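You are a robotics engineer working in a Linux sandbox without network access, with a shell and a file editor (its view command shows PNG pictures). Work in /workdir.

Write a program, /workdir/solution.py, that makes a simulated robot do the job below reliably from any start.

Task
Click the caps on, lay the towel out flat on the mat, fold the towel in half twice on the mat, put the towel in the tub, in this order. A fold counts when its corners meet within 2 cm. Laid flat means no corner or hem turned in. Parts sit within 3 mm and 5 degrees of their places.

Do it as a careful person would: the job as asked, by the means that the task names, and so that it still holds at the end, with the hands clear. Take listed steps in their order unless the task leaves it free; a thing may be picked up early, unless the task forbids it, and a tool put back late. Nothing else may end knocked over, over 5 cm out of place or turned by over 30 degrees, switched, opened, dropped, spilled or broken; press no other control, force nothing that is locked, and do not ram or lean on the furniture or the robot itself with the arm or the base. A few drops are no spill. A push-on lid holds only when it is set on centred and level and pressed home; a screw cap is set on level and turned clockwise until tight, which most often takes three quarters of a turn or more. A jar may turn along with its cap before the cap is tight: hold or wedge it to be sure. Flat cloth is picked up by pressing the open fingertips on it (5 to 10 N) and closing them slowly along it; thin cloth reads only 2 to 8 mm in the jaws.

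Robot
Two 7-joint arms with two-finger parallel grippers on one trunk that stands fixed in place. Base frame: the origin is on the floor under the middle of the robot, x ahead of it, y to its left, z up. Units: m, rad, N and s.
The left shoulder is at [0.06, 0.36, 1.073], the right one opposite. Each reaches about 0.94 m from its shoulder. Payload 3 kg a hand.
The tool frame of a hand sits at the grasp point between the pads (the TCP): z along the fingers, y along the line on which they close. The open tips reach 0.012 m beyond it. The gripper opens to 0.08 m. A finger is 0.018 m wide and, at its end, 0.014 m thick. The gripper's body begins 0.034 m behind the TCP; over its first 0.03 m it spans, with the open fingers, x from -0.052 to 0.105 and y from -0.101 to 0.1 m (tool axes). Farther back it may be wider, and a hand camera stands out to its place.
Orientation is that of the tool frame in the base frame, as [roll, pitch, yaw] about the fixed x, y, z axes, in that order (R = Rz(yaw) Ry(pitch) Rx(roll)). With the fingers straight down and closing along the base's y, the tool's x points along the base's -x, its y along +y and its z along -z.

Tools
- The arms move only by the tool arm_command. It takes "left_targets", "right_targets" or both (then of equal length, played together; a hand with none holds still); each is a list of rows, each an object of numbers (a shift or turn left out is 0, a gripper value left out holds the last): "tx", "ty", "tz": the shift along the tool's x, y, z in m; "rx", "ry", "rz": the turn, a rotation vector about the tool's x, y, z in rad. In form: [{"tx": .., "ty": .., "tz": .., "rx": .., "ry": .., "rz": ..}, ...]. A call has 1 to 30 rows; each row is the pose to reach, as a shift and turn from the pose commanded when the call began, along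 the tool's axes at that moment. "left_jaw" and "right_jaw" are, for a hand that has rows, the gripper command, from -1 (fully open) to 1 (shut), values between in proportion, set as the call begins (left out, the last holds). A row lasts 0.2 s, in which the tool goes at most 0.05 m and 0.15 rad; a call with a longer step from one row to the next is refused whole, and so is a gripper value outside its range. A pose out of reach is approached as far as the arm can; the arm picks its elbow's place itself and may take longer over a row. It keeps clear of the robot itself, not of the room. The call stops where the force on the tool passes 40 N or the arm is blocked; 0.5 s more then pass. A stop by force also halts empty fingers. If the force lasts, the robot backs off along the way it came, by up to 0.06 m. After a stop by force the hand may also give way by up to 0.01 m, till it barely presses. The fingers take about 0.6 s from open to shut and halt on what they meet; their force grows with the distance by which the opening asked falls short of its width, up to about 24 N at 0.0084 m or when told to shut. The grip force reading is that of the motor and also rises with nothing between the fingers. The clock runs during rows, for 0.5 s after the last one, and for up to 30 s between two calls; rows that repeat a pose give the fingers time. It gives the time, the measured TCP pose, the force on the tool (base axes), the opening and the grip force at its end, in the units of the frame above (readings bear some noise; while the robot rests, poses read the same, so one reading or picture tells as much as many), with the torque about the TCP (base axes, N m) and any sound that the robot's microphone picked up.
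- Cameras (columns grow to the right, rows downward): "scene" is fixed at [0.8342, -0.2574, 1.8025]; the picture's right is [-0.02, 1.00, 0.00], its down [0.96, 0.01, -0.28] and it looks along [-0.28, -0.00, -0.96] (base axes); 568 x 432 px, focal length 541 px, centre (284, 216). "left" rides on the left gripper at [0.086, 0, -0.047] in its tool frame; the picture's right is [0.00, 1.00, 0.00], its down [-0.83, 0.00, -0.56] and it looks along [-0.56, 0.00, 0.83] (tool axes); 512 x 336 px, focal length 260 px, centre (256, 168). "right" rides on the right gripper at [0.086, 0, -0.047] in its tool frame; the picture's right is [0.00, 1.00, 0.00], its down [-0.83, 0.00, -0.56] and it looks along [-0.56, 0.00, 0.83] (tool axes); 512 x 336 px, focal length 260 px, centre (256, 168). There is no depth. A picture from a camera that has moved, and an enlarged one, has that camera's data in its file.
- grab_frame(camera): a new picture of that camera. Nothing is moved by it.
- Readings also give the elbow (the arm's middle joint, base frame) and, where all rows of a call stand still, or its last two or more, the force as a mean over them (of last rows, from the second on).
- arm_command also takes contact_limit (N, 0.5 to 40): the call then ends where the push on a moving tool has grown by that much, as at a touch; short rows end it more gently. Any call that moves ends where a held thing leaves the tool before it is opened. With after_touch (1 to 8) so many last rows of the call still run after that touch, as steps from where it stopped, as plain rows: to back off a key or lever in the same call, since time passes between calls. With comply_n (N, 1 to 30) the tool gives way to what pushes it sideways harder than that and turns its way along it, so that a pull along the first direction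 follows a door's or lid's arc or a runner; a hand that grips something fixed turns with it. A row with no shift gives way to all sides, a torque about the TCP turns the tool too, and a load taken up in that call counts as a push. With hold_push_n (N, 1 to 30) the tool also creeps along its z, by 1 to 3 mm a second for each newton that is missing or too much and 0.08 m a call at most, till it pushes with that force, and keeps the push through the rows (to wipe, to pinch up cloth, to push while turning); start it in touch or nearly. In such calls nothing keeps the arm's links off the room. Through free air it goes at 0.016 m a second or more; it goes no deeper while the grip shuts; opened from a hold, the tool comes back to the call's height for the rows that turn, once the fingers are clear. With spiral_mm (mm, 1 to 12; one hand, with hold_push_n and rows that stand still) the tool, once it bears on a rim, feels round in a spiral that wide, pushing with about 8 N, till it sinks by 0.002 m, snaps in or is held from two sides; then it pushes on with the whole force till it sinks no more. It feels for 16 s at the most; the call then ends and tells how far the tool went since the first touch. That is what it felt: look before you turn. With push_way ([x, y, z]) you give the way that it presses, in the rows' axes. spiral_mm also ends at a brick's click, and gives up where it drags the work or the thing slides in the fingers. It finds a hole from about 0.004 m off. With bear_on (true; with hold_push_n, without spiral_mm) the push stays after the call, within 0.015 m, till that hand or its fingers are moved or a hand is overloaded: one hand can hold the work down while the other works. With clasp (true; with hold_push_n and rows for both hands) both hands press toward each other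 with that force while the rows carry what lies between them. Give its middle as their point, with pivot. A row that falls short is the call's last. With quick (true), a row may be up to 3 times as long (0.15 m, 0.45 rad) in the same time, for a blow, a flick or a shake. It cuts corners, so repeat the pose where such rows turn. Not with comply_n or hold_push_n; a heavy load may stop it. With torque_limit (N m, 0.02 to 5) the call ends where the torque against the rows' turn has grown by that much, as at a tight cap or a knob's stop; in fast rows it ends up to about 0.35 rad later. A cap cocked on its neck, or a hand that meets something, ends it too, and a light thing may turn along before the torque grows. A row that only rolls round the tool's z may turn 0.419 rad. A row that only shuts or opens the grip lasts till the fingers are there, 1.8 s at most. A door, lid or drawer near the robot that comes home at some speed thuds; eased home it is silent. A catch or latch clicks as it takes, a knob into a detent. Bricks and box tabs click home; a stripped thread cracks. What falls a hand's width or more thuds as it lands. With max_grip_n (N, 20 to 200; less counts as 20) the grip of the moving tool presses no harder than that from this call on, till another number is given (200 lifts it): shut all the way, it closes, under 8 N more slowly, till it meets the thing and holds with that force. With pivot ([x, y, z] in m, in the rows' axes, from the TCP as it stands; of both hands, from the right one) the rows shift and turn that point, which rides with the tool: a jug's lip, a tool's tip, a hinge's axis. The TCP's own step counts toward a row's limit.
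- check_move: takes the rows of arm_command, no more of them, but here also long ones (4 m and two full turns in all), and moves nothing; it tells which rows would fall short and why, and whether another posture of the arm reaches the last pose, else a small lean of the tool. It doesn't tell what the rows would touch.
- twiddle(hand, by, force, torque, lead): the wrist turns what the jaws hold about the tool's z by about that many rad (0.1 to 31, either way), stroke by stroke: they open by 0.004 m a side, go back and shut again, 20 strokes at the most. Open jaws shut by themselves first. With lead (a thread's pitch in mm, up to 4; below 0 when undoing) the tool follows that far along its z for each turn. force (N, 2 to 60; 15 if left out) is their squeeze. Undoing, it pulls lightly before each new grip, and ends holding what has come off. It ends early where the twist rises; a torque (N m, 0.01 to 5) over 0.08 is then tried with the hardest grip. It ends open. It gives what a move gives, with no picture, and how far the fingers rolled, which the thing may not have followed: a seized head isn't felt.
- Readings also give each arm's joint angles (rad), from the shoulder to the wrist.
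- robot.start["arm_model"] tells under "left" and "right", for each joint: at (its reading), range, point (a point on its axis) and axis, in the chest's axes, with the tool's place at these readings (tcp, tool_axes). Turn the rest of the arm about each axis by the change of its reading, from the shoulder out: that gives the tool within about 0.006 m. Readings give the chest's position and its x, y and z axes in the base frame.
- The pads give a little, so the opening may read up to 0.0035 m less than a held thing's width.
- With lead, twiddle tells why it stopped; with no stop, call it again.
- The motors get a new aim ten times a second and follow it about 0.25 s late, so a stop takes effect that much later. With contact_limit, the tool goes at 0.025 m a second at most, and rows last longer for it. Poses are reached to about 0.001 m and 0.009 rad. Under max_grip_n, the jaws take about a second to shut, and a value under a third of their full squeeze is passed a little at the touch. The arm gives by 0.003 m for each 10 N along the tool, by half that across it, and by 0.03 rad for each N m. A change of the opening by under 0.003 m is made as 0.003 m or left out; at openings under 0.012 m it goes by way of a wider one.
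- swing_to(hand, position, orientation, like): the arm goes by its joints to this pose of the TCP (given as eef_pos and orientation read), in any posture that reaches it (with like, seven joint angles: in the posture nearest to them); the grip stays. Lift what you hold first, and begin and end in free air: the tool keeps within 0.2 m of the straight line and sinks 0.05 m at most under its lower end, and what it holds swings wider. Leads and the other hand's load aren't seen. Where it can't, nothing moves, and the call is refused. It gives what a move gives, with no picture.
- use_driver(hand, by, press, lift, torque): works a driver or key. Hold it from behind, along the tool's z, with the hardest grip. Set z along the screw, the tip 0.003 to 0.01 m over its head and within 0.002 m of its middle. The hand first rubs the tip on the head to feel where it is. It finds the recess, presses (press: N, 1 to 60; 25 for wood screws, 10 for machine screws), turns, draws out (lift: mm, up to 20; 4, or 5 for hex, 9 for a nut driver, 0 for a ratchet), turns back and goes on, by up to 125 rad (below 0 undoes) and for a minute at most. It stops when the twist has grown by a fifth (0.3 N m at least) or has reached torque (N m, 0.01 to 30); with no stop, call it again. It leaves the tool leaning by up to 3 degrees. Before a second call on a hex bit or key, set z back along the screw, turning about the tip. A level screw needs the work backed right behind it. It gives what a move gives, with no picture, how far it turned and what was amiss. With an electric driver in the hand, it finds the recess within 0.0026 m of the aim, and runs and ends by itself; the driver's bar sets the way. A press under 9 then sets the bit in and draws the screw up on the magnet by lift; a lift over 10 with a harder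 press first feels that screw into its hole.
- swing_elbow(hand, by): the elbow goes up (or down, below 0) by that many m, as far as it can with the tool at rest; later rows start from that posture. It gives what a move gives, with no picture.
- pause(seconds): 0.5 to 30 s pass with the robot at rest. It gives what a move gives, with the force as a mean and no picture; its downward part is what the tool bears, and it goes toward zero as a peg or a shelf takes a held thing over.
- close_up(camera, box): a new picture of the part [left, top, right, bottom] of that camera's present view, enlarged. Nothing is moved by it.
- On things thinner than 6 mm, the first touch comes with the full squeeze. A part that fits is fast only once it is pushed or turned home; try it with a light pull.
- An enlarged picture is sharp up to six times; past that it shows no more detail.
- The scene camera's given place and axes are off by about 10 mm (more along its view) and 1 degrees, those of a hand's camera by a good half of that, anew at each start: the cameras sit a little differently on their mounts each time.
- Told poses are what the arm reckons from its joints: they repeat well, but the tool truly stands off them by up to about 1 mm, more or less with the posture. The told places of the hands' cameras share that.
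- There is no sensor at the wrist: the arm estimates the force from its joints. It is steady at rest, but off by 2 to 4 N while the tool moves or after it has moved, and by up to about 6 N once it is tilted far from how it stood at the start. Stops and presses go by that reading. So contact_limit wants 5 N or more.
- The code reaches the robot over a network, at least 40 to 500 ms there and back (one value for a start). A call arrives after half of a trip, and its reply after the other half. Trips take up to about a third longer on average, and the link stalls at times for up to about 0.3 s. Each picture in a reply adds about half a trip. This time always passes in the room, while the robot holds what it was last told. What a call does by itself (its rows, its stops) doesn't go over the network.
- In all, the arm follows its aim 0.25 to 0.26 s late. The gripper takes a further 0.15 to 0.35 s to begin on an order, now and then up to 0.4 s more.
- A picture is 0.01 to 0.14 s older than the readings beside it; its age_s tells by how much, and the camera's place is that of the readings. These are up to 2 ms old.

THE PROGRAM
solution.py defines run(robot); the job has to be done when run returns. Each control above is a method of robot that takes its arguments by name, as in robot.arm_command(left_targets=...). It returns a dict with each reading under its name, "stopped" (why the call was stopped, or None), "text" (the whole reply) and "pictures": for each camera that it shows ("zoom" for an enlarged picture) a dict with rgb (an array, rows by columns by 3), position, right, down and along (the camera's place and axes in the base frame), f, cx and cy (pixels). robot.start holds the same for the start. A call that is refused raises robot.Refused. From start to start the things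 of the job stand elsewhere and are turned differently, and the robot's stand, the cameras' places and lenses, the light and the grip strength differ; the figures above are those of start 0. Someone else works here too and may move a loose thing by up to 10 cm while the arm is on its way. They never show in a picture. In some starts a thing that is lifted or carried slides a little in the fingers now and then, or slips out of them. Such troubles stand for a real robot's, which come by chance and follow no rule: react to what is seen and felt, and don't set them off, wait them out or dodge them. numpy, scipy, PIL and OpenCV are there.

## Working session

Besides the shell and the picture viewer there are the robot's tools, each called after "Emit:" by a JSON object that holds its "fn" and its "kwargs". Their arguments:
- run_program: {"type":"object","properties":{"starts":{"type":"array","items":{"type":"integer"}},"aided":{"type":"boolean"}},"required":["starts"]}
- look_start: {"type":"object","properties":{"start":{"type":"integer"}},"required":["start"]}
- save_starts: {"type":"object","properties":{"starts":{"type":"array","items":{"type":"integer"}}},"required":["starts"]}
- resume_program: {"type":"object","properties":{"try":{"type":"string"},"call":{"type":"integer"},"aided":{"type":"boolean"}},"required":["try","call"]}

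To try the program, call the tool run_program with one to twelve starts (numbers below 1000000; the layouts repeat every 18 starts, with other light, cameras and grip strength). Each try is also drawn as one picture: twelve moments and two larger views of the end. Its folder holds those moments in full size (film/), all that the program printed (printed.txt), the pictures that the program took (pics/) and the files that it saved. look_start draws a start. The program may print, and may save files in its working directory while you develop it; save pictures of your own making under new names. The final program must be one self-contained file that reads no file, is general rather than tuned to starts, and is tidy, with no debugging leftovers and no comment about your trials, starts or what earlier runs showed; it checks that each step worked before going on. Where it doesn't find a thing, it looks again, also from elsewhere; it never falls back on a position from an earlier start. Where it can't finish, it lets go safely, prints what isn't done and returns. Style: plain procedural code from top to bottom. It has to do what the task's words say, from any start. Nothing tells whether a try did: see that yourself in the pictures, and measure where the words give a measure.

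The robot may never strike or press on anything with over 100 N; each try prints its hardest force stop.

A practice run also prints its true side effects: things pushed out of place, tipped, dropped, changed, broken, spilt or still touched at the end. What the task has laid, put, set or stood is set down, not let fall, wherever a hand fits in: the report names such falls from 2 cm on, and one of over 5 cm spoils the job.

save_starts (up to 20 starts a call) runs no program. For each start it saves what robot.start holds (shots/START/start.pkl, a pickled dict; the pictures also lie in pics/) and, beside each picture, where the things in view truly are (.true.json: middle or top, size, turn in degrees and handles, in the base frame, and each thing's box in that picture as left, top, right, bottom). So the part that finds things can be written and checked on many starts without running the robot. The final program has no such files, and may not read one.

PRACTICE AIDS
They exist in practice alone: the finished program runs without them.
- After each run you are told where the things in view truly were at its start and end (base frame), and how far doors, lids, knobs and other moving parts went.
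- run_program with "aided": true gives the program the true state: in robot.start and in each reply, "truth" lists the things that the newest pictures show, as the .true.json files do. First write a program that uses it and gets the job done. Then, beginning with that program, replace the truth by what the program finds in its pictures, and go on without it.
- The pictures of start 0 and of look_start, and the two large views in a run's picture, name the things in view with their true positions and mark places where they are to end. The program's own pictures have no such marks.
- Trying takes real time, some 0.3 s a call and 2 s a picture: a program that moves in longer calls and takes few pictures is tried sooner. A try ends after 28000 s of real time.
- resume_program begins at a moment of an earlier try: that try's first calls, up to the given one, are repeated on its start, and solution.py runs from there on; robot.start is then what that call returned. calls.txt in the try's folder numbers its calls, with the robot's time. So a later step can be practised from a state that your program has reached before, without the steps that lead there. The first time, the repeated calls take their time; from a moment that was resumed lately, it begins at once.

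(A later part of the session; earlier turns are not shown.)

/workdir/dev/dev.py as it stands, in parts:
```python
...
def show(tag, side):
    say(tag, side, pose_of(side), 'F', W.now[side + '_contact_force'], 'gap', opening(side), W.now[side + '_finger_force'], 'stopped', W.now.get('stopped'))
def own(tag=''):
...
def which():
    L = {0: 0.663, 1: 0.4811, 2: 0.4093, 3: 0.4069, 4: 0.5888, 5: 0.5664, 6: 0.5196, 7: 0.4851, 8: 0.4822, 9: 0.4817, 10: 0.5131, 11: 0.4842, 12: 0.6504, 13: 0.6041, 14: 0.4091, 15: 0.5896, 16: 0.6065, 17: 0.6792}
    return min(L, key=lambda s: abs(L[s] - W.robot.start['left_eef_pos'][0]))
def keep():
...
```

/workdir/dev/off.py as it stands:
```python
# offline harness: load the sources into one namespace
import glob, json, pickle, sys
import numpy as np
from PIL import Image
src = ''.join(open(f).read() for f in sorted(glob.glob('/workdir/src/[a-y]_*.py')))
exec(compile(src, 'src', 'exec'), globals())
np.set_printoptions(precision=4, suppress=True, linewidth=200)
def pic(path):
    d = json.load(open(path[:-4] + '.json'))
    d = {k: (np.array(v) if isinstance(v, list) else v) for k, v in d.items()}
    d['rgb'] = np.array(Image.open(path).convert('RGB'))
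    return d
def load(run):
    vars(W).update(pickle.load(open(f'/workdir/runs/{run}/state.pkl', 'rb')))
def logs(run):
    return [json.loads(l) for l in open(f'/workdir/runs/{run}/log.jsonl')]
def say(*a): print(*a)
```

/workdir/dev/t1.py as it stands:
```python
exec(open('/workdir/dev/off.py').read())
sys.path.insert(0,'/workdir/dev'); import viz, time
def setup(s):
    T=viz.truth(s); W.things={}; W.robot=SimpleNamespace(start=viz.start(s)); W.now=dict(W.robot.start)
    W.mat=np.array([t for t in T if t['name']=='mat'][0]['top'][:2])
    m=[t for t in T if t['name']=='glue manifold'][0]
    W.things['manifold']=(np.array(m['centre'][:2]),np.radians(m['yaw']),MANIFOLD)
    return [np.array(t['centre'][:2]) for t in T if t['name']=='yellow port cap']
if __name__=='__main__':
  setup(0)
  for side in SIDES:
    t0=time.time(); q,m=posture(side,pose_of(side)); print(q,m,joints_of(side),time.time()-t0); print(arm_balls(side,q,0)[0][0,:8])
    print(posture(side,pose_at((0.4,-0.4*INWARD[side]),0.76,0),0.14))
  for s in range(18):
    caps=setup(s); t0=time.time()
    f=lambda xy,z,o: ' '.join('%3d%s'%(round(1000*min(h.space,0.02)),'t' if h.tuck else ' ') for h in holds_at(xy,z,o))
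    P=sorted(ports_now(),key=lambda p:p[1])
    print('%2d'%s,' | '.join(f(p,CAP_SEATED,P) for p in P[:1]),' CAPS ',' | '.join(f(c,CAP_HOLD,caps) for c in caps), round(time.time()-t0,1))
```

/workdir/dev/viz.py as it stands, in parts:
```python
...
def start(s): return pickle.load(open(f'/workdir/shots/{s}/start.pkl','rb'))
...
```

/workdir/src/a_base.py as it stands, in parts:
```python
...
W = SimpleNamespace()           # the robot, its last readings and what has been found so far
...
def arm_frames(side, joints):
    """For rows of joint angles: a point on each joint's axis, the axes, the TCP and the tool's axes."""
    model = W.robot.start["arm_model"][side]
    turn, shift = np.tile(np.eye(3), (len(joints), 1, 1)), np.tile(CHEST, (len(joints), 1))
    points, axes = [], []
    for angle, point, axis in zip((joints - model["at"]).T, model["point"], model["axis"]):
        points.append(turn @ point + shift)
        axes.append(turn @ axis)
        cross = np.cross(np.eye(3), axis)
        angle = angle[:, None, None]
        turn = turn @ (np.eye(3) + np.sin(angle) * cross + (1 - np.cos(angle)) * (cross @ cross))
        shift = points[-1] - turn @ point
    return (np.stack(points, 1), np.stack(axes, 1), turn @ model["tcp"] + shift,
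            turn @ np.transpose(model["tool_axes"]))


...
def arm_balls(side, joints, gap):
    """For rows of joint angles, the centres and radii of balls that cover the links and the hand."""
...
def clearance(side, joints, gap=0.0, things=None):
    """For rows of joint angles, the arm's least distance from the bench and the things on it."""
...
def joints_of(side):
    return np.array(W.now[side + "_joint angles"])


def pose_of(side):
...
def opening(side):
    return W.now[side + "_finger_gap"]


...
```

Emit:
{"fn": "run_program", "kwargs": {"starts": [0,2,9,10,13,15]}}

```text
start 0: the program ran to its end; ended at 181 s after 138 calls; force stops 0; side effects: none; picture: runs/011_start0/film.png
truly, at the start (base frame, m): glue manifold middle [0.608, -0.524, 0.763], turned 174.0 degrees; yellow port cap middle [0.719, -0.497, 0.749], turned -79.0 degrees; yellow port cap middle [0.585, -0.6, 0.749], turned -129.0 degrees; yellow port cap middle [0.468, -0.465, 0.749], turned 120.0 degrees; yellow port cap middle [0.453, -0.558, 0.749], turned -37.0 degrees; towel middle [0.77, 0.027, 0.756], its own corners [[0.745, 0.028, 0.741], [0.714, -0.04, 0.756], [0.729, 0.003, 0.777], [0.832, 0.138, 0.741]], 28% lying open; mat top [0.64, -0.255, 0.741], turned -90.0 degrees; tub middle [0.54, 0.07, 0.765], turned -90.0 degrees; burnt screen middle [0.89, -0.095, 0.765], turned -90.0 degrees; new screen middle [0.875, -0.155, 0.765], turned -90.0 degrees; screen retainer middle [0.92, -0.035, 0.745], turned -90.0 degrees
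truly, at the end (base frame, m): glue manifold middle [0.608, -0.524, 0.763], turned 174.0 degrees; yellow port cap middle [0.665, -0.53, 0.784], turned -76.0 degrees; yellow port cap middle [0.585, -0.6, 0.749], turned -129.0 degrees; yellow port cap middle [0.443, -0.53, 0.749], turned 135.0 degrees; yellow port cap middle [0.453, -0.558, 0.749], turned -37.0 degrees; towel middle [0.77, 0.027, 0.756], its own corners [[0.745, 0.028, 0.741], [0.714, -0.04, 0.756], [0.729, 0.003, 0.777], [0.832, 0.138, 0.741]], 28% lying open; mat top [0.64, -0.255, 0.741], turned -90.0 degrees; tub top [0.54, 0.07, 0.744], turned -90.0 degrees; tub middle [0.54, 0.07, 0.765], turned -90.0 degrees; scrap tray middle [0.82, -0.525, 0.755], turned -90.0 degrees

start 2: the program ran to its end; ended at 296 s after 200 calls; force stops 7, the hardest at 40 N; side effects: none; picture: runs/011_start2/film.png
truly, at the start (base frame, m): glue manifold middle [0.472, -0.353, 0.764], turned -76.0 degrees; yellow port cap middle [0.345, -0.493, 0.749], turned -166.0 degrees; yellow port cap middle [0.463, -0.461, 0.749], turned 159.0 degrees; yellow port cap middle [0.516, -0.494, 0.749], turned -116.0 degrees; yellow port cap middle [0.598, -0.404, 0.749], turned 155.0 degrees; towel middle [0.661, 0.234, 0.758], its own corners [[0.644, 0.229, 0.741], [0.655, 0.162, 0.757], [0.633, 0.174, 0.763], [0.666, 0.358, 0.741]], 26% lying open; mat top [0.54, -0.155, 0.741], turned -90.0 degrees; tub top [0.44, 0.17, 0.744], turned -90.0 degrees; tub middle [0.44, 0.17, 0.765], turned -90.0 degrees; scrap tray middle [0.72, -0.425, 0.755], turned -90.0 degrees; filter bell middle [0.785, -0.295, 0.777], turned -90.0 degrees
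truly, at the end (base frame, m): glue manifold middle [0.473, -0.353, 0.764], turned -76.0 degrees; yellow port cap middle [0.345, -0.493, 0.749], turned -166.0 degrees; yellow port cap middle [0.463, -0.461, 0.749], turned 159.0 degrees; yellow port cap middle [0.516, -0.494, 0.749], turned -116.0 degrees; yellow port cap middle [0.487, -0.409, 0.784], turned 133.0 degrees; towel middle [0.661, 0.234, 0.758], its own corners [[0.644, 0.229, 0.741], [0.655, 0.162, 0.757], [0.633, 0.174, 0.763], [0.666, 0.358, 0.741]], 26% lying open; mat top [0.54, -0.155, 0.741], turned -90.0 degrees; tub top [0.44, 0.17, 0.744], turned -90.0 degrees; test record slip middle [0.375, 0.44, 0.881], its own corners [[0.325, 0.474, 0.88], [0.325, 0.406, 0.881], [0.425, 0.406, 0.88], [0.425, 0.474, 0.88]], 100% lying open; tub middle [0.44, 0.17, 0.765], turned -90.0 degrees; scrap tray middle [0.72, -0.425, 0.755], turned -90.0 degrees

start 9: the program ran to its end; ended at 203 s after 129 calls; force stops 0; side effects: none; picture: runs/011_start9/film.png
truly, at the start (base frame, m): glue manifold middle [0.58, -0.519, 0.763], turned -151.0 degrees; yellow port cap middle [0.47, -0.557, 0.749], turned -110.0 degrees; yellow port cap middle [0.372, -0.393, 0.749], turned 66.0 degrees; yellow port cap middle [0.572, -0.432, 0.749], turned -64.0 degrees; yellow port cap middle [0.418, -0.428, 0.749], turned 24.0 degrees; towel middle [0.69, 0.085, 0.755], its own corners [[0.668, 0.085, 0.741], [0.657, 0.012, 0.749], [0.654, 0.031, 0.752], [0.738, 0.179, 0.741]], 27% lying open; mat top [0.59, -0.205, 0.741], turned -90.0 degrees; tub top [0.49, 0.12, 0.744], turned -90.0 degrees; tub middle [0.49, 0.12, 0.765], turned -90.0 degrees; test record slip middle [0.425, 0.39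, 0.881], its own corners [[0.375, 0.424, 0.88], [0.375, 0.356, 0.881], [0.475, 0.356, 0.88], [0.475, 0.424, 0.88]], 100% lying open; rubber stamp middle [0.54, 0.405, 0.918], turned -90.0 degrees; test record slip middle [0.429, 0.462, 0.881], its own corners [[0.379, 0.496, 0.88], [0.379, 0.428, 0.88], [0.479, 0.428, 0.88], [0.479, 0.496, 0.88]], 100% lying open
truly, at the end (base frame, m): glue manifold middle [0.582, -0.52, 0.763], turned -151.0 degrees; yellow port cap middle [0.632, -0.492, 0.784], turned -3.0 degrees; yellow port cap middle [0.565, -0.529, 0.784], turned -52.0 degrees; yellow port cap middle [0.599, -0.511, 0.784], turned -131.0 degrees; yellow port cap middle [0.532, -0.547, 0.784], turned -114.0 degrees; towel middle [0.69, 0.085, 0.755], its own corners [[0.668, 0.085, 0.741], [0.657, 0.012, 0.749], [0.654, 0.031, 0.752], [0.738, 0.179, 0.741]], 27% lying open; mat top [0.59, -0.205, 0.741], turned -90.0 degrees; tub top [0.49, 0.12, 0.744], turned -90.0 degrees; test record slip middle [0.425, 0.39, 0.881], its own corners [[0.375, 0.424, 0.88], [0.375, 0.356, 0.881], [0.475, 0.356, 0.88], [0.475, 0.424, 0.88]], 100% lying open; rubber stamp middle [0.54, 0.405, 0.918], turned -90.0 degrees; test record slip middle [0.429, 0.462, 0.881], its own corners [[0.379, 0.496, 0.88], [0.379, 0.428, 0.88], [0.479, 0.428, 0.88], [0.479, 0.496, 0.88]], 100% lying open; tub middle [0.49, 0.12, 0.765], turned -90.0 degrees; test record slip middle [0.425, 0.534, 0.881], its own corners [[0.375, 0.568, 0.88], [0.375, 0.5, 0.88], [0.475, 0.5, 0.88], [0.475, 0.568, 0.88]], 100% lying open; scrap tray middle [0.77, -0.475, 0.755], turned -90.0 degrees; filter bell middle [0.835, -0.345, 0.777], turned -90.0 degrees

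start 10: the program ran to its end; ended at 139 s after 81 calls; force stops 0; side effects: none; picture: runs/011_start10/film.png
truly, at the start (base frame, m): glue manifold middle [0.615, -0.501, 0.764], turned -143.0 degrees; yellow port cap middle [0.693, -0.644, 0.749], turned -116.0 degrees; yellow port cap middle [0.513, -0.521, 0.749], turned -1.0 degrees; yellow port cap middle [0.472, -0.533, 0.749], turned -5.0 degrees; yellow port cap middle [0.595, -0.611, 0.749], turned 43.0 degrees; towel middle [0.743, -0.022, 0.755], its own corners [[0.722, -0.019, 0.741], [0.71, -0.094, 0.744], [0.711, -0.079, 0.749], [0.802, 0.087, 0.741]], 29% lying open; mat top [0.64, -0.305, 0.741], turned -90.0 degrees; tub top [0.54, 0.02, 0.744], turned -90.0 degrees; tub middle [0.54, 0.02, 0.765], turned -90.0 degrees; test record slip middle [0.475, 0.29, 0.881], its own corners [[0.425, 0.324, 0.88], [0.425, 0.256, 0.881], [0.525, 0.256, 0.88], [0.525, 0.324, 0.88]], 100% lying open
truly, at the end (base frame, m): glue manifold middle [0.615, -0.501, 0.764], turned -143.0 degrees; yellow port cap middle [0.631, -0.49, 0.785], turned -43.0 degrees; yellow port cap middle [0.6, -0.513, 0.784], turned -2.0 degrees; yellow port cap middle [0.57, -0.536, 0.784], turned -41.0 degrees; yellow port cap middle [0.661, -0.467, 0.785], turned 165.0 degrees; towel middle [0.743, -0.022, 0.755], its own corners [[0.722, -0.019, 0.741], [0.71, -0.094, 0.744], [0.711, -0.079, 0.749], [0.802, 0.087, 0.741]], 29% lying open; mat top [0.64, -0.305, 0.741], turned -90.0 degrees; tub top [0.54, 0.02, 0.744], turned -90.0 degrees; test record slip middle [0.475, 0.29, 0.881], its own corners [[0.425, 0.324, 0.88], [0.425, 0.256, 0.881], [0.525, 0.256, 0.88], [0.525, 0.324, 0.88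]], 100% lying open; scrap tray middle [0.82, -0.575, 0.755], turned -90.0 degrees; filter bell middle [0.885, -0.445, 0.777], turned -90.0 degrees; tub middle [0.54, 0.02, 0.765], turned -90.0 degrees; black thumb nut middle [0.915, -0.51, 0.749], turned -90.0 degrees; glue filter base middle [0.895, -0.32, 0.803], turned -90.0 degrees

start 13: the program ran to its end; ended at 115 s after 77 calls; force stops 1, the hardest at 40 N; side effects: none; picture: runs/011_start13/film.png
truly, at the start (base frame, m): glue manifold middle [0.59, -0.35, 0.764], turned -138.0 degrees; yellow port cap middle [0.32, -0.457, 0.749], turned -133.0 degrees; yellow port cap middle [0.409, -0.379, 0.749], turned -95.0 degrees; yellow port cap middle [0.572, -0.497, 0.749], turned -169.0 degrees; yellow port cap middle [0.487, -0.389, 0.749], turned -4.0 degrees; towel middle [0.668, 0.179, 0.756], its own corners [[0.645, 0.176, 0.741], [0.628, 0.117, 0.767], [0.646, 0.11, 0.758], [0.714, 0.3, 0.741]], 31% lying open; mat top [0.54, -0.155, 0.741], turned -90.0 degrees; tub top [0.44, 0.17, 0.744], turned -90.0 degrees; burnt screen middle [0.79, 0.005, 0.765], turned -90.0 degrees; new screen middle [0.775, -0.055, 0.765], turned -90.0 degrees; scrap tray middle [0.72, -0.425, 0.755], turned -90.0 degrees; tub middle [0.44, 0.17, 0.765], turned -90.0 degrees; screen retainer middle [0.82, 0.065, 0.745], turned -90.0 degrees; glue filter base middle [0.795, -0.17, 0.803], turned -90.0 degrees; filter bell middle [0.785, -0.295, 0.777], turned -90.0 degrees
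truly, at the end (base frame, m): glue manifold middle [0.59, -0.35, 0.764], turned -138.0 degrees; yellow port cap middle [0.605, -0.338, 0.785], turned -177.0 degrees; yellow port cap middle [0.548, -0.388, 0.784], turned -88.0 degrees; yellow port cap middle [0.633, -0.312, 0.785], turned -62.0 degrees; yellow port cap middle [0.576, -0.363, 0.784], turned 38.0 degrees; towel middle [0.668, 0.179, 0.756], its own corners [[0.645, 0.176, 0.741], [0.628, 0.117, 0.767], [0.646, 0.11, 0.758], [0.714, 0.3, 0.741]], 31% lying open; mat top [0.54, -0.155, 0.741], turned -90.0 degrees; tub top [0.44, 0.17, 0.744], turned -90.0 degrees; test record slip middle [0.375, 0.44, 0.881], its own corners [[0.325, 0.474, 0.88], [0.325, 0.406, 0.881], [0.425, 0.406, 0.88], [0.425, 0.474, 0.88]], 100% lying open; rubber stamp middle [0.49, 0.455, 0.918], turned -90.0 degrees; tub middle [0.44, 0.17, 0.765], turned -90.0 degrees; scrap tray middle [0.72, -0.425, 0.755], turned -90.0 degrees; filter bell middle [0.785, -0.295, 0.777], turned -90.0 degrees; black thumb nut middle [0.815, -0.36, 0.749], turned -90.0 degrees; glue filter base middle [0.795, -0.17, 0.803], turned -90.0 degrees; press lever middle [0.788, 0.49, 1.164], turned to -0.0 degrees (shut 0.0, open 105.0)
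truly, parts that move: press lever turns from 0 (shut) to 105 (open) degrees: -0 at the start, -0 to -0 on the way, -0 at the end

start 15: the program ran to its end; ended at 399 s after 260 calls; force stops 0; side effects: none; picture: runs/011_start15/film.png
truly, at the start (base frame, m): glue manifold middle [0.549, -0.657, 0.763], turned 98.0 degrees; yellow port cap middle [0.64, -0.639, 0.749], turned -30.0 degrees; yellow port cap middle [0.411, -0.626, 0.749], turned -138.0 degrees; yellow port cap middle [0.359, -0.708, 0.749], turned -63.0 degrees; yellow port cap middle [0.471, -0.627, 0.749], turned 5.0 degrees; towel middle [0.711, -0.031, 0.755], its own corners [[0.69, -0.037, 0.741], [0.692, -0.111, 0.743], [0.672, -0.082, 0.761], [0.751, 0.063, 0.741]], 28% lying open; mat top [0.54, -0.355, 0.741], turned -90.0 degrees; tub top [0.44, -0.03, 0.744], turned -90.0 degrees; rubber stamp middle [0.49, 0.255, 0.918], turned -90.0 degrees; tub middle [0.44, -0.03, 0.765], turned -90.0 degrees; test record slip middle [0.375, 0.24, 0.881], its own corners [[0.325, 0.274, 0.88], [0.325, 0.206, 0.881], [0.425, 0.206, 0.88], [0.425, 0.274, 0.88]], 100% lying open; stem guide block middle [0.59, 0.335, 0.895], turned -96.0 degrees; scrap tray middle [0.72, -0.625, 0.755], turned -90.0 degrees; filter bell middle [0.785, -0.495, 0.777], turned -90.0 degrees; burnt screen middle [0.79, -0.195, 0.765], turned -90.0 degrees; screen retainer middle [0.82, -0.135, 0.745], turned -90.0 degrees
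truly, at the end (base frame, m): glue manifold middle [0.549, -0.657, 0.763], turned 98.0 degrees; yellow port cap middle [0.64, -0.639, 0.749], turned -30.0 degrees; yellow port cap middle [0.499, -0.254, 0.75], turned -138.0 degrees; yellow port cap middle [0.359, -0.708, 0.749], turned -63.0 degrees; yellow port cap middle [0.499, -0.254, 0.767], turned 8.0 degrees; towel middle [0.711, -0.031, 0.755], its own corners [[0.69, -0.037, 0.741], [0.692, -0.111, 0.743], [0.672, -0.082, 0.761], [0.751, 0.063, 0.741]], 28% lying open; mat top [0.54, -0.355, 0.741], turned -90.0 degrees; tub top [0.44, -0.03, 0.744], turned -90.0 degrees; rubber stamp middle [0.49, 0.255, 0.918], turned -90.0 degrees; test record slip middle [0.375, 0.24, 0.881], its own corners [[0.325, 0.274, 0.88], [0.325, 0.206, 0.881], [0.425, 0.206, 0.88], [0.425, 0.274, 0.88]], 100% lying open; test record slip middle [0.379, 0.312, 0.881], its own corners [[0.329, 0.346, 0.88], [0.329, 0.278, 0.88], [0.429, 0.278, 0.88], [0.429, 0.346, 0.88]], 100% lying open; scrap tray middle [0.72, -0.625, 0.755], turned -90.0 degrees; stem guide block middle [0.59, 0.335, 0.895], turned -96.0 degrees; filter bell middle [0.785, -0.495, 0.777], turned -90.0 degrees; black thumb nut middle [0.815, -0.56, 0.749], turned -90.0 degrees; tub middle [0.44, -0.03, 0.765], turned -90.0 degrees
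```

```bash
cd /workdir; for s in 0 2 9 10 13 15; do echo == $s; grep -v "plan\|took\|bore \[" runs/011_start$s/notes.txt | cut -c1-170; done
```

```text
== 0
[15 18s] POSTURE [-0.08  0.05  0.06  2.51  0.15  0.63  1.06] [ 0.15  0.05 -0.16  2.5   0.16  0.63  1.05]
[17 24s] calibrated
[21 28s] survey 4 [[0.454, -0.558], [0.468, -0.465], [0.586, -0.599], [0.719, -0.495]] 0 False
[28 38s] survey 4 [[0.444, -0.53], [0.454, -0.557], [0.586, -0.599], [0.719, -0.495]] 0 False
[37 55s] touch 0 right [ 0.6656 -0.5299  0.7932 -0.0196 -0.0001 -0.0036] F [0.4, -0.6, 1.0] gap 0.019 24.4 stopped stopped in row 20 (right hand): the force on the tool c
[38 58s] pressed {} 1 right [ 0.6666 -0.5304  0.7872 -0.0196  0.007  -0.0017] F [-5.0, 1.4, 25.1] gap 0.019 23.7 stopped None
[44 64s] survey 3 [[0.444, -0.53], [0.454, -0.557], [0.586, -0.599]] 1 False
[51 73s] survey 3 [[0.454, -0.557], [0.444, -0.53], [0.586, -0.599]] 1 False
[58 81s] survey 3 [[0.444, -0.53], [0.454, -0.558], [0.586, -0.599]] 1 False
[65 90s] survey 3 [[0.454, -0.558], [0.444, -0.53], [0.586, -0.599]] 1 False
[72 98s] survey 3 [[0.454, -0.557], [0.444, -0.53], [0.586, -0.599]] 1 False
[79 107s] survey 3 [[0.454, -0.558], [0.444, -0.53], [0.586, -0.599]] 1 False
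[86 116s] survey 3 [[0.454, -0.558], [0.444, -0.53], [0.586, -0.599]] 1 False
[93 124s] survey 3 [[0.454, -0.558], [0.444, -0.53], [0.586, -0.599]] 1 False
[100 133s] survey 3 [[0.454, -0.558], [0.444, -0.53], [0.586, -0.599]] 1 False
[107 141s] survey 3 [[0.444, -0.53], [0.454, -0.558], [0.586, -0.599]] 1 False
[114 150s] survey 3 [[0.454, -0.557], [0.443, -0.529], [0.586, -0.599]] 1 False
[121 158s] survey 3 [[0.454, -0.558], [0.444, -0.53], [0.586, -0.599]] 1 False
[128 167s] survey 3 [[0.454, -0.558], [0.444, -0.53], [0.586, -0.599]] 1 False
[135 175s] survey 3 [[0.444, -0.529], [0.454, -0.557], [0.586, -0.599]] 1 False
[138 180s] UNFINISHED 3 of the ports have no cap
[138 180s] done 1
== 2
[2 1s] POSTURE [ 0.74  0.09 -0.03  2.04 -0.08  1.08 -0.75] [ 0.63  0.09  0.08  2.04 -0.09  1.09 -0.75]
[4 4s] POSTURE [0.83 0.02 0.   2.22 0.   1.   0.03] [0.7  0.01 0.14 2.22 0.   1.   0.03]
[17 21s] calibrated
[19 23s] POSTURE [-0.07  0.02 -0.    2.2  -0.03  1.32 -0.06] [ 0.15  0.02 -0.22  2.2  -0.02  1.32 -0.06]
[23 28s] survey 4 [[0.344, -0.494], [0.462, -0.463], [0.598, -0.406], [0.516, -0.497]] 0 False
[32 46s] touch 0 right [ 0.4865 -0.4085  0.7935 -0.7766  0.0011  0.0011] F [-0.2, 0.4, 2.4] gap 0.0194 24.3 stopped stopped in row 18 (right hand): the force on the tool 
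[33 49s] pressed {} 1 right [ 0.4868 -0.4091  0.7872 -0.7746  0.0068  0.0012] F [-5.0, 0.3, 24.3] gap 0.0194 23.9 stopped None
[43 62s] survey 3 [[0.344, -0.494], [0.462, -0.463], [0.726, -0.427], [0.516, -0.496]] 1 False
[45 66s] ODD stopped in row 2 (right hand): the arm was blocked; the commanded pose is now the measured one []
[48 71s] ODD stopped in row 1 (right hand): the arm was blocked; the commanded pose is now the measured one []
[48 72s] tight way 0.01104553062449326
[54 79s] survey 3 [[0.344, -0.494], [0.462, -0.462], [0.515, -0.496]] 1 False
[56 82s] ODD stopped in row 2 (right hand): the force on the tool passed its limit at 40 N (the readings are from after the stop); the commanded pose is now the measured 
[59 86s] ODD stopped in row 1 (right hand): the arm was blocked; the commanded pose is now the measured one []
[65 95s] survey 3 [[0.344, -0.494], [0.462, -0.462], [0.516, -0.496]] 1 False
[67 98s] ODD stopped in row 2 (right hand): the force on the tool passed its limit at 40 N (the readings are from after the stop); the commanded pose is now the measured 
[76 111s] survey 3 [[0.344, -0.494], [0.462, -0.462], [0.516, -0.496]] 1 False
[78 114s] ODD stopped in row 2 (right hand): the arm was blocked (hand on something outside); the commanded pose is now the measured one []
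[81 118s] ODD stopped in row 1 (right hand): the arm was blocked; the commanded pose is now the measured one []
[87 128s] survey 3 [[0.345, -0.493], [0.462, -0.462], [0.516, -0.496]] 1 False
[89 131s] ODD stopped in row 2 (right hand): the force on the tool passed its limit at 40 N (the readings are from after the stop); the commanded pose is now the measured
[92 135s] ODD stopped in row 1 (right hand): the arm was blocked (hand on something outside); the commanded pose is now the measured one []
[96 140s] survey 3 [[0.345, -0.493], [0.463, -0.462], [0.516, -0.496]] 1 False
[98 145s] ODD stopped in row 3 (right hand): the arm was blocked; the commanded pose is now the measured one []
[101 149s] ODD stopped in row 1 (right hand): the arm was blocked; the commanded pose is now the measured one []
[107 158s] survey 3 [[0.344, -0.493], [0.462, -0.462], [0.515, -0.496]] 1 False
[109 162s] ODD stopped in row 2 (right hand): the arm was blocked (hand on something outside); the commanded pose is now the measured one []
[112 166s] ODD stopped in row 1 (right hand): the arm was blocked; the commanded pose is now the measured one []
[118 174s] survey 3 [[0.344, -0.493], [0.462, -0.462], [0.516, -0.496]] 1 False
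[120 177s] ODD stopped in row 2 (right hand): the arm was blocked; the commanded pose is now the measured one []
[123 182s] ODD stopped in row 1 (right hand): the arm was blocked; the commanded pose is now the measured one []
[129 191s] survey 3 [[0.344, -0.494], [0.462, -0.462], [0.516, -0.496]] 1 False
[131 194s] ODD stopped in row 2 (right hand): the force on the tool passed its limit at 40 N (the readings are from after the stop); the commanded pose is now the measure
[134 199s] ODD stopped in row 1 (right hand): the arm was blocked; the commanded pose is now the measured one []
[140 207s] survey 3 [[0.344, -0.493], [0.462, -0.462], [0.516, -0.496]] 1 False
[142 210s] ODD stopped in row 2 (right hand): the arm was blocked; the commanded pose is now the measured one []
[145 215s] ODD stopped in row 1 (right hand): the arm was blocked; the commanded pose is now the measured one []
[151 224s] survey 3 [[0.345, -0.493], [0.462, -0.462], [0.516, -0.496]] 1 False
[153 228s] ODD stopped in row 2 (right hand): the force on the tool passed its limit at 40 N (the readings are from after the stop); the commanded pose is now the measure
[162 241s] survey 3 [[0.344, -0.494], [0.462, -0.463], [0.516, -0.496]] 1 False
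[164 244s] ODD stopped in row 2 (right hand): the arm was blocked; the commanded pose is now the measured one []
[167 248s] ODD stopped in row 1 (right hand): the arm was blocked; the commanded pose is now the measured one []
[173 256s] survey 3 [[0.345, -0.493], [0.462, -0.462], [0.516, -0.496]] 1 False
[175 260s] ODD stopped in row 2 (right hand): the arm was blocked; the commanded pose is now the measured one []
[178 263s] ODD stopped in row 1 (right hand): the arm was blocked; the commanded pose is now the measured one []
[184 272s] survey 3 [[0.345, -0.493], [0.462, -0.462], [0.516, -0.496]] 1 False
[186 275s] ODD stopped in row 2 (right hand): the force on the tool passed its limit at 40 N (the readings are from after the stop); the commanded pose is now the measure
[189 279s] ODD stopped in row 1 (right hand): the arm was blocked; the commanded pose is now the measured one []
[195 287s] survey 3 [[0.344, -0.494], [0.462, -0.462], [0.515, -0.496]] 1 False
[197 290s] ODD stopped in row 2 (right hand): the force on the tool passed its limit at 40 N (the readings are from after the stop); the commanded pose is now the measure
[200 295s] ODD stopped in row 1 (right hand): the arm was blocked (hand on something outside); the commanded pose is now the measured one []
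[200 296s] UNFINISHED 3 of the ports have no cap
[200 296s] done 1
== 9
[17 21s] calibrated
[22 26s] survey 4 [[0.372, -0.393], [0.471, -0.556], [0.418, -0.428], [0.572, -0.431]] 0 False
[29 40s] REFUSED it found no way there; nothing moved
[33 51s] touch 0 right [ 0.5306 -0.5459  0.7942 -1.9023 -0.1144 -0.3371] F [0.1, -1.0, 1.7] gap 0.0194 25.2 stopped stopped in row 19 (right hand): the force on the tool 
[34 53s] pressed {} 1 right [ 0.5308 -0.5457  0.7892 -1.9043 -0.1151 -0.3369] F [-6.5, -0.3, 26.4] gap 0.0194 25.3 stopped None
[41 60s] POSTURE [-0.16 -0.01  0.01  2.32  0.24  0.91  1.09] [-0.06 -0.01 -0.09  2.32  0.24  0.91  1.1 ]
[45 66s] survey 3 [[0.372, -0.394], [0.471, -0.556], [0.76, -0.471], [0.572, -0.431]] 1 False
[52 76s] survey 3 [[0.402, -0.48], [0.471, -0.556], [0.572, -0.431]] 1 False
[61 97s] touch 1 right [ 0.5642 -0.5273  0.7935 -2.0294 -0.0867 -0.1791] F [-0.4, 0.9, 2.8] gap 0.0194 24.5 stopped stopped in row 19 (right hand): the force on the tool 
[62 99s] pressed {} 2 right [ 0.5644 -0.5272  0.7891 -2.032  -0.0836 -0.1807] F [-7.0, 2.3, 20.4] gap 0.0194 24.8 stopped None
[69 107s] POSTURE [-0.16 -0.01  0.01  2.32  0.24  0.91  1.09] [-0.02 -0.01 -0.13  2.32  0.24  0.91  1.09]
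[74 113s] survey 2 [[0.471, -0.556], [0.572, -0.431], [0.762, -0.471], [0.778, -0.426]] 2 False
[83 132s] touch 2 right [ 0.5977 -0.509   0.7928 -2.0296 -0.005   0.0025] F [-0.1, 0.5, 1.5] gap 0.019 24.7 stopped stopped in row 19 (right hand): the force on the tool 
[84 134s] pressed {} 3 right [ 0.5977 -0.5087  0.7873 -2.0296 -0.0014  0.0007] F [-10.2, 1.4, 24.7] gap 0.019 25.2 stopped None
[90 142s] survey 1 [[0.471, -0.556]] 3 False
[90 142s] aside {'xy': [0.471, -0.556], 'z': 0.761, 'shy': 0.004, 'lean': 0.35, 'yaw': -1.275, 'tuck': 0.0, 'merit': 0.004}
[91 142s] POSTURE [-0.35 -0.05  0.16  2.65 -0.71  0.47  1.72] [-0.11 -0.04 -0.08  2.65 -0.73  0.47  1.73]
[96 154s] ODD stopped in row 2 (right hand): the arm was blocked (hand on something outside); the commanded pose is now the measured one []
[106 170s] survey 1 [[0.552, -0.265]] 3 False
[115 188s] touch 3 right [ 0.6311 -0.4911  0.7922  0.6036  0.0026 -0.0002] F [0.7, 0.3, 2.4] gap 0.0194 25.2 stopped stopped in row 19 (right hand): the force on the tool
[116 191s] pressed {} 4 right [ 0.6322 -0.491   0.7872  0.6036  0.0009 -0.0013] F [-5.5, 2.7, 24.6] gap 0.0192 25.0 stopped None
[128 203s] survey 0 [[0.761, -0.47]] 4 False
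[128 203s] done 4
== 10
[8 8s] POSTURE [-0.13  0.02 -0.01  2.09 -0.09  1.22 -0.41] [-0.27  0.01  0.12  2.09 -0.09  1.22 -0.41]
[10 12s] survey 4 [[0.471, -0.534], [0.513, -0.522], [0.695, -0.645], [0.595, -0.611], [0.812, -0.575]] 0 False
[17 21s] survey 4 [[0.453, -0.596], [0.513, -0.521], [0.595, -0.611], [0.695, -0.645]] 0 False
[26 41s] touch 0 right [ 0.5691 -0.5362  0.7932 -0.0226  0.003  -0.0017] F [-0.2, 0.7, 1.8] gap 0.0187 44.4 stopped stopped in row 19 (right hand): the force on the tool 
[27 44s] pressed {} 1 right [ 0.5695 -0.5366  0.792  -0.0336  0.0019 -0.0017] F [-10.0, 1.5, 26.4] gap 0.0187 44.2 stopped None
[33 50s] survey 3 [[0.513, -0.521], [0.595, -0.611], [0.695, -0.644]] 1 False
[42 69s] touch 1 right [ 0.6006 -0.5142  0.8026 -0.0262  0.198  -0.0016] F [-1.4, 0.6, 2.6] gap 0.0191 44.1 stopped stopped in row 15 (right hand): the force on the tool 
[43 69s] ODD stopped in row 10 (right hand): it sank and bears again, or is held from two sides; the commanded pose is now the measured one []
[43 72s] pressed {'spiral_mm': 4} 2 right [ 0.5999 -0.5138  0.7925 -0.023   0.2069 -0.0083] F [-1.9, 1.9, 4.5] gap 0.0191 44.3 stopped stopped in row 10 (right hand): it 
[49 79s] survey 2 [[0.695, -0.644], [0.596, -0.611]] 2 False
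[58 99s] touch 2 right [ 0.6313 -0.4905  0.8036 -0.0208  0.1969 -0.0057] F [-1.0, 1.1, -0.3] gap 0.0187 43.4 stopped stopped in row 15 (right hand): the force on the tool
[59 99s] ODD stopped in row 10 (right hand): it sank and bears again, or is held from two sides; the commanded pose is now the measured one []
[59 103s] pressed {'spiral_mm': 4} 3 right [ 0.6307 -0.491   0.7934 -0.0191  0.206   0.0006] F [-0.4, 2.2, 3.3] gap 0.0187 43.8 stopped stopped in row 10 (right hand): it
[65 108s] survey 1 [[0.595, -0.611]] 3 False
[74 130s] touch 3 right [ 0.6612 -0.4679  0.8035 -0.0276 -0.004   0.0007] F [0.3, -0.8, 1.6] gap 0.0187 44.1 stopped stopped in row 14 (right hand): the force on the tool
[75 130s] ODD stopped in row 10 (right hand): it sank and bears again, or is held from two sides; the commanded pose is now the measured one []
[75 132s] pressed {'spiral_mm': 4} 4 right [ 0.6603 -0.4672  0.7929 -0.0276  0.009  -0.0008] F [0.5, 0.8, 2.4] gap 0.0187 43.1 stopped stopped in row 10 (right hand): it 
[81 138s] survey 0 [] 4 False
[81 138s] done 4
== 13
[4 4s] survey 4 [[0.321, -0.457], [0.573, -0.498], [0.41, -0.38], [0.489, -0.39]] 0 False
[13 21s] touch 0 right [ 0.5489 -0.3877  0.793   0.1026  0.0001 -0.0006] F [-0.6, -1.0, 1.2] gap 0.0192 36.2 stopped stopped in row 19 (right hand): the force on the tool
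[14 23s] pressed {} 1 right [ 0.5494 -0.3878  0.7916  0.1026  0.003  -0.0003] F [-8.5, -1.0, 25.4] gap 0.0192 36.2 stopped None
[20 28s] survey 3 [[0.32, -0.458], [0.572, -0.497], [0.488, -0.39]] 1 False
[29 45s] touch 1 right [ 0.5779 -0.3625  0.7939  0.0976  0.0025 -0.0054] F [-0.1, -1.5, 1.0] gap 0.0192 35.5 stopped stopped in row 18 (right hand): the force on the tool
[30 47s] pressed {} 2 right [ 0.5779 -0.3624  0.7923  0.0996  0.0054 -0.0041] F [-8.1, -0.6, 25.3] gap 0.0192 35.9 stopped None
[39 55s] survey 2 [[0.319, -0.458], [0.571, -0.498]] 2 False
[46 66s] ODD None ["right hand out of reach, approached as far as the arm can: row 2 (row 2: the arm would meet the robot's body; short by 0.012 m and 0.105 rad)"]
[47 68s] POSTURE [0.12 0.36 0.   2.17 0.   0.82 0.02] [ 0.3  -0.12 -0.71  2.9  -0.7   0.38 -0.44]
[47 68s] ODD stopped (right hand): the force on the tool passed its limit at 40 N (the readings are from after the stop); the commanded pose is now the measured one []
[50 76s] touch 2 right [ 0.6053 -0.3373  0.7943  0.1017 -0.2019 -0.0212] F [-2.1, -2.2, 0.5] gap 0.0192 35.9 stopped stopped in row 19 (right hand): the force on the tool
[51 79s] pressed {} 3 right [ 0.606  -0.3375  0.7932  0.1014 -0.2001 -0.0188] F [-11.9, -3.1, 26.2] gap 0.0192 36.0 stopped None
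[59 88s] survey 1 [[0.572, -0.499]] 3 False
[68 103s] touch 3 right [ 0.6355 -0.3114  0.8057  0.1024  0.1961  0.0186] F [-2.1, -2.0, 1.8] gap 0.0189 36.0 stopped stopped in row 13 (right hand): the force on the too
[69 103s] ODD stopped in row 10 (right hand): it sank and bears again, or is held from two sides; the commanded pose is now the measured one []
[69 107s] pressed {'spiral_mm': 4} 4 right [ 0.6342 -0.3117  0.7942  0.1023  0.2182  0.0289] F [-4.9, -1.5, 3.2] gap 0.0189 36.4 stopped stopped in row 10 (right hand): i
[77 115s] survey 0 [] 4 False
[77 115s] done 4
== 15
[4 4s] survey 4 [[0.359, -0.709], [0.411, -0.626], [0.472, -0.628], [0.64, -0.639]] 0 False
[4 4s] aside {'xy': [0.411, -0.626], 'z': 0.761, 'shy': 0.0, 'lean': 0.0, 'yaw': -0.025, 'tuck': 0.0, 'merit': 0.012}
[17 28s] POSTURE [-0.38  0.16 -0.05  2.03 -0.16  1.33 -0.36] [-0.29  0.16 -0.15  2.03 -0.14  1.32 -0.38]
[20 30s] POSTURE [-0.49 -0.01  0.01  2.3   0.19  0.97  0.81] [-0.38 -0.   -0.1   2.3   0.19  0.97  0.8 ]
[25 37s] survey 4 [[0.36, -0.709], [0.5, -0.414], [0.472, -0.628], [0.641, -0.639], [0.715, -0.628]] 0 False
[25 37s] aside {'xy': [0.5, -0.414], 'z': 0.761, 'shy': 0.0, 'lean': 0.0, 'yaw': -0.025, 'tuck': 0.0, 'merit': 0.012}
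[40 63s] survey 4 [[0.36, -0.709], [0.472, -0.628], [0.641, -0.639], [0.712, -0.623]] 0 False
[40 63s] aside {'xy': [0.472, -0.628], 'z': 0.761, 'shy': 0.0, 'lean': 0.0, 'yaw': -0.025, 'tuck': 0.0, 'merit': 0.012}
[56 90s] POSTURE [-0.49 -0.01  0.01  2.3   0.19  0.97  0.81] [-0.35 -0.   -0.12  2.3   0.19  0.97  0.8 ]
[61 97s] survey 4 [[0.359, -0.709], [0.5, -0.414], [0.641, -0.639], [0.499, -0.253]] 0 False
[61 97s] aside {'xy': [0.5, -0.414], 'z': 0.761, 'shy': 0.0, 'lean': 0.0, 'yaw': -0.025, 'tuck': 0.0, 'merit': 0.012}
[77 122s] POSTURE [-0.49 -0.01  0.01  2.3   0.19  0.97  0.81] [-0.33 -0.   -0.14  2.3   0.18  0.97  0.81]
[79 126s] survey 4 [[0.359, -0.709], [0.578, -0.334], [0.641, -0.639], [0.725, -0.624]] 0 False
[79 126s] aside {'xy': [0.578, -0.334], 'z': 0.761, 'shy': 0.0, 'lean': 0.0, 'yaw': -0.025, 'tuck': 0.0, 'merit': 0.012}
[95 152s] POSTURE [-0.49 -0.01  0.01  2.3   0.19  0.97  0.81] [-0.36 -0.   -0.12  2.3   0.19  0.98  0.81]
[100 160s] survey 4 [[0.359, -0.709], [0.42, -0.414], [0.641, -0.639], [0.5, -0.253]] 0 False
[100 160s] aside {'xy': [0.42, -0.414], 'z': 0.761, 'shy': 0.0, 'lean': 0.0, 'yaw': -0.025, 'tuck': 0.0, 'merit': 0.012}
[116 186s] POSTURE [-0.49 -0.01  0.01  2.3   0.19  0.97  0.81] [-0.35 -0.   -0.12  2.3   0.19  0.97  0.81]
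[121 194s] survey 4 [[0.36, -0.709], [0.579, -0.413], [0.641, -0.639], [0.499, -0.252]] 0 False
[121 194s] aside {'xy': [0.579, -0.413], 'z': 0.761, 'shy': 0.0, 'lean': 0.0, 'yaw': -0.025, 'tuck': 0.0, 'merit': 0.012}
[137 220s] POSTURE [-0.49 -0.01  0.01  2.3   0.19  0.97  0.81] [-0.36 -0.   -0.11  2.3   0.18  0.98  0.81]
[139 223s] survey 4 [[0.359, -0.708], [0.419, -0.414], [0.64, -0.639], [0.725, -0.624]] 0 False
[139 223s] aside {'xy': [0.419, -0.414], 'z': 0.761, 'shy': 0.0, 'lean': 0.0, 'yaw': -0.025, 'tuck': 0.0, 'merit': 0.012}
[155 249s] POSTURE [-0.49 -0.01  0.01  2.3   0.19  0.97  0.81] [-0.35 -0.   -0.13  2.3   0.19  0.97  0.81]
[160 257s] survey 4 [[0.359, -0.708], [0.64, -0.639], [0.503, -0.245]] 0 False
[160 257s] aside {'xy': [0.503, -0.245], 'z': 0.761, 'shy': 0.0, 'lean': 0.0, 'yaw': -0.025, 'tuck': 0.0, 'merit': 0.012}
[168 267s] POSTURE [-0.49 -0.01  0.01  2.3   0.19  0.97  0.81] [-0.34 -0.   -0.13  2.3   0.19  0.97  0.8 ]
[173 274s] survey 4 [[0.359, -0.709], [0.641, -0.639], [0.502, -0.245]] 0 False
[173 274s] aside {'xy': [0.502, -0.245], 'z': 0.761, 'shy': 0.0, 'lean': 0.0, 'yaw': -0.025, 'tuck': 0.0, 'merit': 0.012}
[181 283s] POSTURE [-0.49 -0.01  0.01  2.3   0.19  0.97  0.81] [-0.34 -0.01 -0.13  2.31  0.19  0.97  0.81]
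[186 290s] survey 4 [[0.36, -0.709], [0.641, -0.639], [0.502, -0.246], [0.725, -0.623]] 0 False
[186 290s] aside {'xy': [0.502, -0.246], 'z': 0.761, 'shy': 0.0, 'lean': 0.0, 'yaw': -0.025, 'tuck': 0.0, 'merit': 0.012}
[194 300s] POSTURE [-0.49 -0.01  0.01  2.3   0.19  0.97  0.81] [-0.33 -0.   -0.14  2.3   0.19  0.97  0.8 ]
[199 307s] survey 4 [[0.359, -0.708], [0.64, -0.639], [0.714, -0.627], [0.502, -0.246]] 0 False
[199 307s] aside {'xy': [0.502, -0.246], 'z': 0.761, 'shy': 0.0, 'lean': 0.0, 'yaw': -0.025, 'tuck': 0.0, 'merit': 0.012}
[207 318s] POSTURE [-0.49 -0.01  0.01  2.3   0.19  0.97  0.81] [-0.29 -0.01 -0.19  2.31  0.19  0.97  0.81]
[212 326s] survey 4 [[0.359, -0.709], [0.641, -0.639], [0.714, -0.624], [0.502, -0.246]] 0 False
[212 326s] aside {'xy': [0.502, -0.246], 'z': 0.761, 'shy': 0.0, 'lean': 0.0, 'yaw': -0.025, 'tuck': 0.0, 'merit': 0.012}
[220 335s] POSTURE [-0.49 -0.01  0.01  2.3   0.19  0.97  0.81] [-0.33 -0.01 -0.14  2.3   0.19  0.97  0.81]
[225 342s] survey 4 [[0.359, -0.708], [0.64, -0.639], [0.711, -0.622], [0.503, -0.245]] 0 False
[225 342s] aside {'xy': [0.503, -0.245], 'z': 0.761, 'shy': 0.0, 'lean': 0.0, 'yaw': -0.025, 'tuck': 0.0, 'merit': 0.012}
[233 353s] POSTURE [-0.49 -0.01  0.01  2.3   0.19  0.97  0.81] [-0.35 -0.   -0.13  2.3   0.19  0.98  0.8 ]
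[238 361s] survey 4 [[0.359, -0.709], [0.641, -0.639], [0.714, -0.627], [0.502, -0.246]] 0 False
[238 361s] aside {'xy': [0.502, -0.246], 'z': 0.761, 'shy': 0.0, 'lean': 0.0, 'yaw': -0.025, 'tuck': 0.0, 'merit': 0.012}
[246 370s] POSTURE [-0.49 -0.01  0.01  2.3   0.19  0.97  0.81] [-0.35 -0.01 -0.13  2.31  0.19  0.97  0.8 ]
[251 377s] survey 4 [[0.359, -0.708], [0.641, -0.639], [0.502, -0.246], [0.725, -0.624]] 0 False
[251 377s] aside {'xy': [0.502, -0.246], 'z': 0.761, 'shy': 0.0, 'lean': 0.0, 'yaw': -0.025, 'tuck': 0.0, 'merit': 0.012}
[254 384s] UNFINISHED 4 of the ports have no cap
[254 384s] done 0
[259 398s] wall right [ 0.5403 -0.7167  0.9002 -1.5715  0.0003 -0.355 ] F [-1.3, 0.4, -1.4] gap 0.0 23.1 stopped stopped in row 4 (right hand): the force on the tool chan
[259 398s] [-0.0014] [-0.0006]
```

```bash
cd /workdir; grep plan runs/011_start2/notes.txt | sed -n 2p; grep plan runs/011_start13/notes.txt | sed -n 3p; cat > dev/t3.py <<'E'
src0=open('/workdir/dev/t1.py').read(); exec(src0[:src0.index("if __name__")])
def trace(run,a,b,side='right'):
    setup(int(run.split('start')[1])%18); L=logs(run); W.robot.start['arm_model']=L[0]['r']['arm_model']
    for d in L[a:b+1]:
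        r=d['r']
        if side+'_eef_pos' not in r: continue
        W.now=r; q=joints_of(side)[None]; c,rad=arm_balls(side,q,opening(side))
        wall=(c[0,:,1]-rad-W.mat[1]+0.395)
        print(d['n'],d['call'],pose_of(side).round(3),q[0].round(2),'gap',opening(side),'clear',clearance(side,q,opening(side)).round(3),'wall',wall.argmin(),wall.min().round(3),r[side+'_contact_force'],(r.get('stopped') or '')[-90:-45])
if __name__=='__main__':
    for a in sys.argv[1:]:
        run,x,y=a.split(':'); trace(run,int(x),int(y)); print()
E
python3 dev/t3.py 011_start2:44:49 011_start9:91:98 011_start13:40:48
```

```text
[43 62s] plan {'xy': [0.344, -0.494], 'z': 0.757, 'shy': 0.0, 'lean': 0.2, 'yaw': -1.275, 'tuck': 0.0, 'merit': 0.011} {'xy': [0.477, -0.373], 'z': 0.792, 'shy': 0.0, 'lean': 0.2, 'yaw': -0.9, 'tuck': 0.0, 'merit': 0.011}
[39 55s] plan {'xy': [0.319, -0.458], 'z': 0.757, 'shy': 0.0, 'lean': -0.2, 'yaw': 0.85, 'tuck': 0.0, 'merit': 0.011} {'xy': [0.605, -0.34], 'z': 0.792, 'shy': 0.0, 'lean': -0.2, 'yaw': 0.1, 'tuck': 0.0, 'merit': 0.011}
44 swing_to [ 0.364 -0.448  0.855 -1.272  0.063 -0.192] [-0.58 -0.19  0.26  3.02 -0.56  0.22  1.5 ] gap 0.0304 clear [0.058] wall 8 0.058 [0.9, -0.8, 2.2] 
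45 arm_command [ 0.345 -0.486  0.821 -1.27   0.05  -0.196] [-0.9   0.    0.3   2.93 -1.19  0.14  1.86] gap 0.0344 clear [-0.005] wall 2 -0.005 [1.0, -2.8, 1.1] ped in row 2 (right hand): the arm was blocke
47 arm_command [ 0.345 -0.473  0.818 -1.268  0.05  -0.189] [-0.34  0.   -0.22  2.94 -1.2   0.14  1.9 ] gap 0.0344 clear [0.004] wall 2 0.004 [0.4, -1.9, 1.5] he arm was blocked (hand on something outside
48 arm_command [ 0.345 -0.488  0.826 -1.262  0.06  -0.187] [-0.36 -0.02 -0.24  2.95 -1.13  0.14  1.78] gap 0.0344 clear [-0.004] wall 2 -0.004 [0.3, 0.7, 0.4] ped in row 1 (right hand): the arm was blocke
49 arm_command [ 0.365 -0.442  0.93  -1.264  0.06  -0.186] [-0.02 -0.52 -0.26  3.   -0.53  0.6   1.44] gap 0.0344 clear [0.044] wall 7 0.044 [-0.6, -0.3, 0.0] 

91 swing_to [ 0.49  -0.454  0.905 -1.279  0.105 -0.331] [-0.11 -0.04 -0.08  2.65 -0.73  0.47  1.73] gap 0.0301 clear [0.097] wall 7 0.097 [1.0, -0.1, 0.7] 
92 arm_command [ 0.47  -0.552  0.823 -1.276  0.099 -0.337] [-0.23  0.25 -0.26  2.56 -1.11  0.21  1.87] gap 0.0339 clear [0.007] wall 2 0.007 [1.2, 1.2, 1.4] 
94 arm_command [ 0.468 -0.552  0.761 -1.267  0.102 -0.338] [ 0.14  0.54 -0.64  2.48 -1.2  -0.04  2.08] gap 0.0339 clear [-0.005] wall 2 -0.005 [0.2, 0.3, 0.5] 
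95 arm_command [ 0.468 -0.552  0.761 -1.266  0.103 -0.338] [ 0.14  0.54 -0.64  2.48 -1.21 -0.04  2.08] gap 0.019 clear [-0.005] wall 2 -0.005 [-0.2, 0.8, 1.0] 
96 arm_command [ 0.468 -0.552  0.763 -1.266  0.103 -0.338] [ 0.13  0.52 -0.63  2.48 -1.2  -0.03  2.07] gap 0.019 clear [-0.005] wall 2 -0.005 [2.7, -0.3, -0.1] he arm was blocked (hand on something outside
97 arm_command [ 0.479 -0.503  0.855 -1.267  0.102 -0.338] [ 0.13  0.13 -0.48  2.63 -0.89  0.29  1.78] gap 0.019 clear [0.058] wall 8 0.058 [0.3, 2.2, -0.4] 
98 swing_to [ 0.542 -0.214  0.855 -0.029  0.352 -0.014] [ 0.73  0.26 -0.46  2.57 -0.34  0.    0.68] gap 0.019 clear [0.115] wall 7 0.188 [-1.2, 0.6, 0.0] 

40 swing_to [ 0.369 -0.372  0.905  0.851 -0.134 -0.15 ] [-0.   -0.34  0.02  2.91 -0.21  0.72 -0.67] gap 0.0301 clear [0.062] wall 7 0.062 [-0.4, -0.9, -0.6] 
41 arm_command [ 0.32  -0.457  0.818  0.851 -0.132 -0.149] [-0.3  -0.07 -0.1   3.01 -0.64  0.33 -0.63] gap 0.0339 clear [0.014] wall 56 0.014 [-0.3, -1.2, 0.3] 
43 arm_command [ 0.321 -0.456  0.757  0.851 -0.134 -0.15 ] [-0.27  0.25 -0.21  2.88 -1.1   0.16 -0.22] gap 0.0339 clear [0.009] wall 7 0.009 [-0.4, -0.5, -1.0] 
44 arm_command [ 0.321 -0.456  0.757  0.851 -0.134 -0.15 ] [-0.27  0.25 -0.21  2.88 -1.1   0.16 -0.22] gap 0.0192 clear [0.009] wall 7 0.009 [-0.4, -0.6, -1.0] 
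45 arm_command [ 0.32  -0.456  0.828  0.842 -0.132 -0.154] [-0.3  -0.12 -0.08  3.02 -0.59  0.37 -0.65] gap 0.0192 clear [0.016] wall 56 0.016 [-1.2, -1.8, -1.8] 
46 arm_command [ 0.328 -0.442  0.836  0.846  0.015 -0.182] [ 0.3  -0.2  -0.78  3.03 -1.11  0.34 -0.26] gap 0.0192 clear [0.01] wall 7 0.01 [-0.8, -1.1, -1.5] 
47 swing_to [ 0.375 -0.472  0.849  0.704 -0.032 -0.166] [ 0.3  -0.12 -0.71  2.9  -0.7   0.38 -0.44] gap 0.0192 clear [-0.004] wall 30 -0.004 [-0.4, -1.4, -1.3] at 40 N (the readings are from after the stop
48 arm_command [ 0.604 -0.342  0.825  0.1   -0.202 -0.021] [ 0.43  0.51 -0.39  2.08  0.25  0.81 -0.23] gap 0.0192 clear [0.021] wall 30 0.107 [-1.3, -1.2, -1.0] 
```

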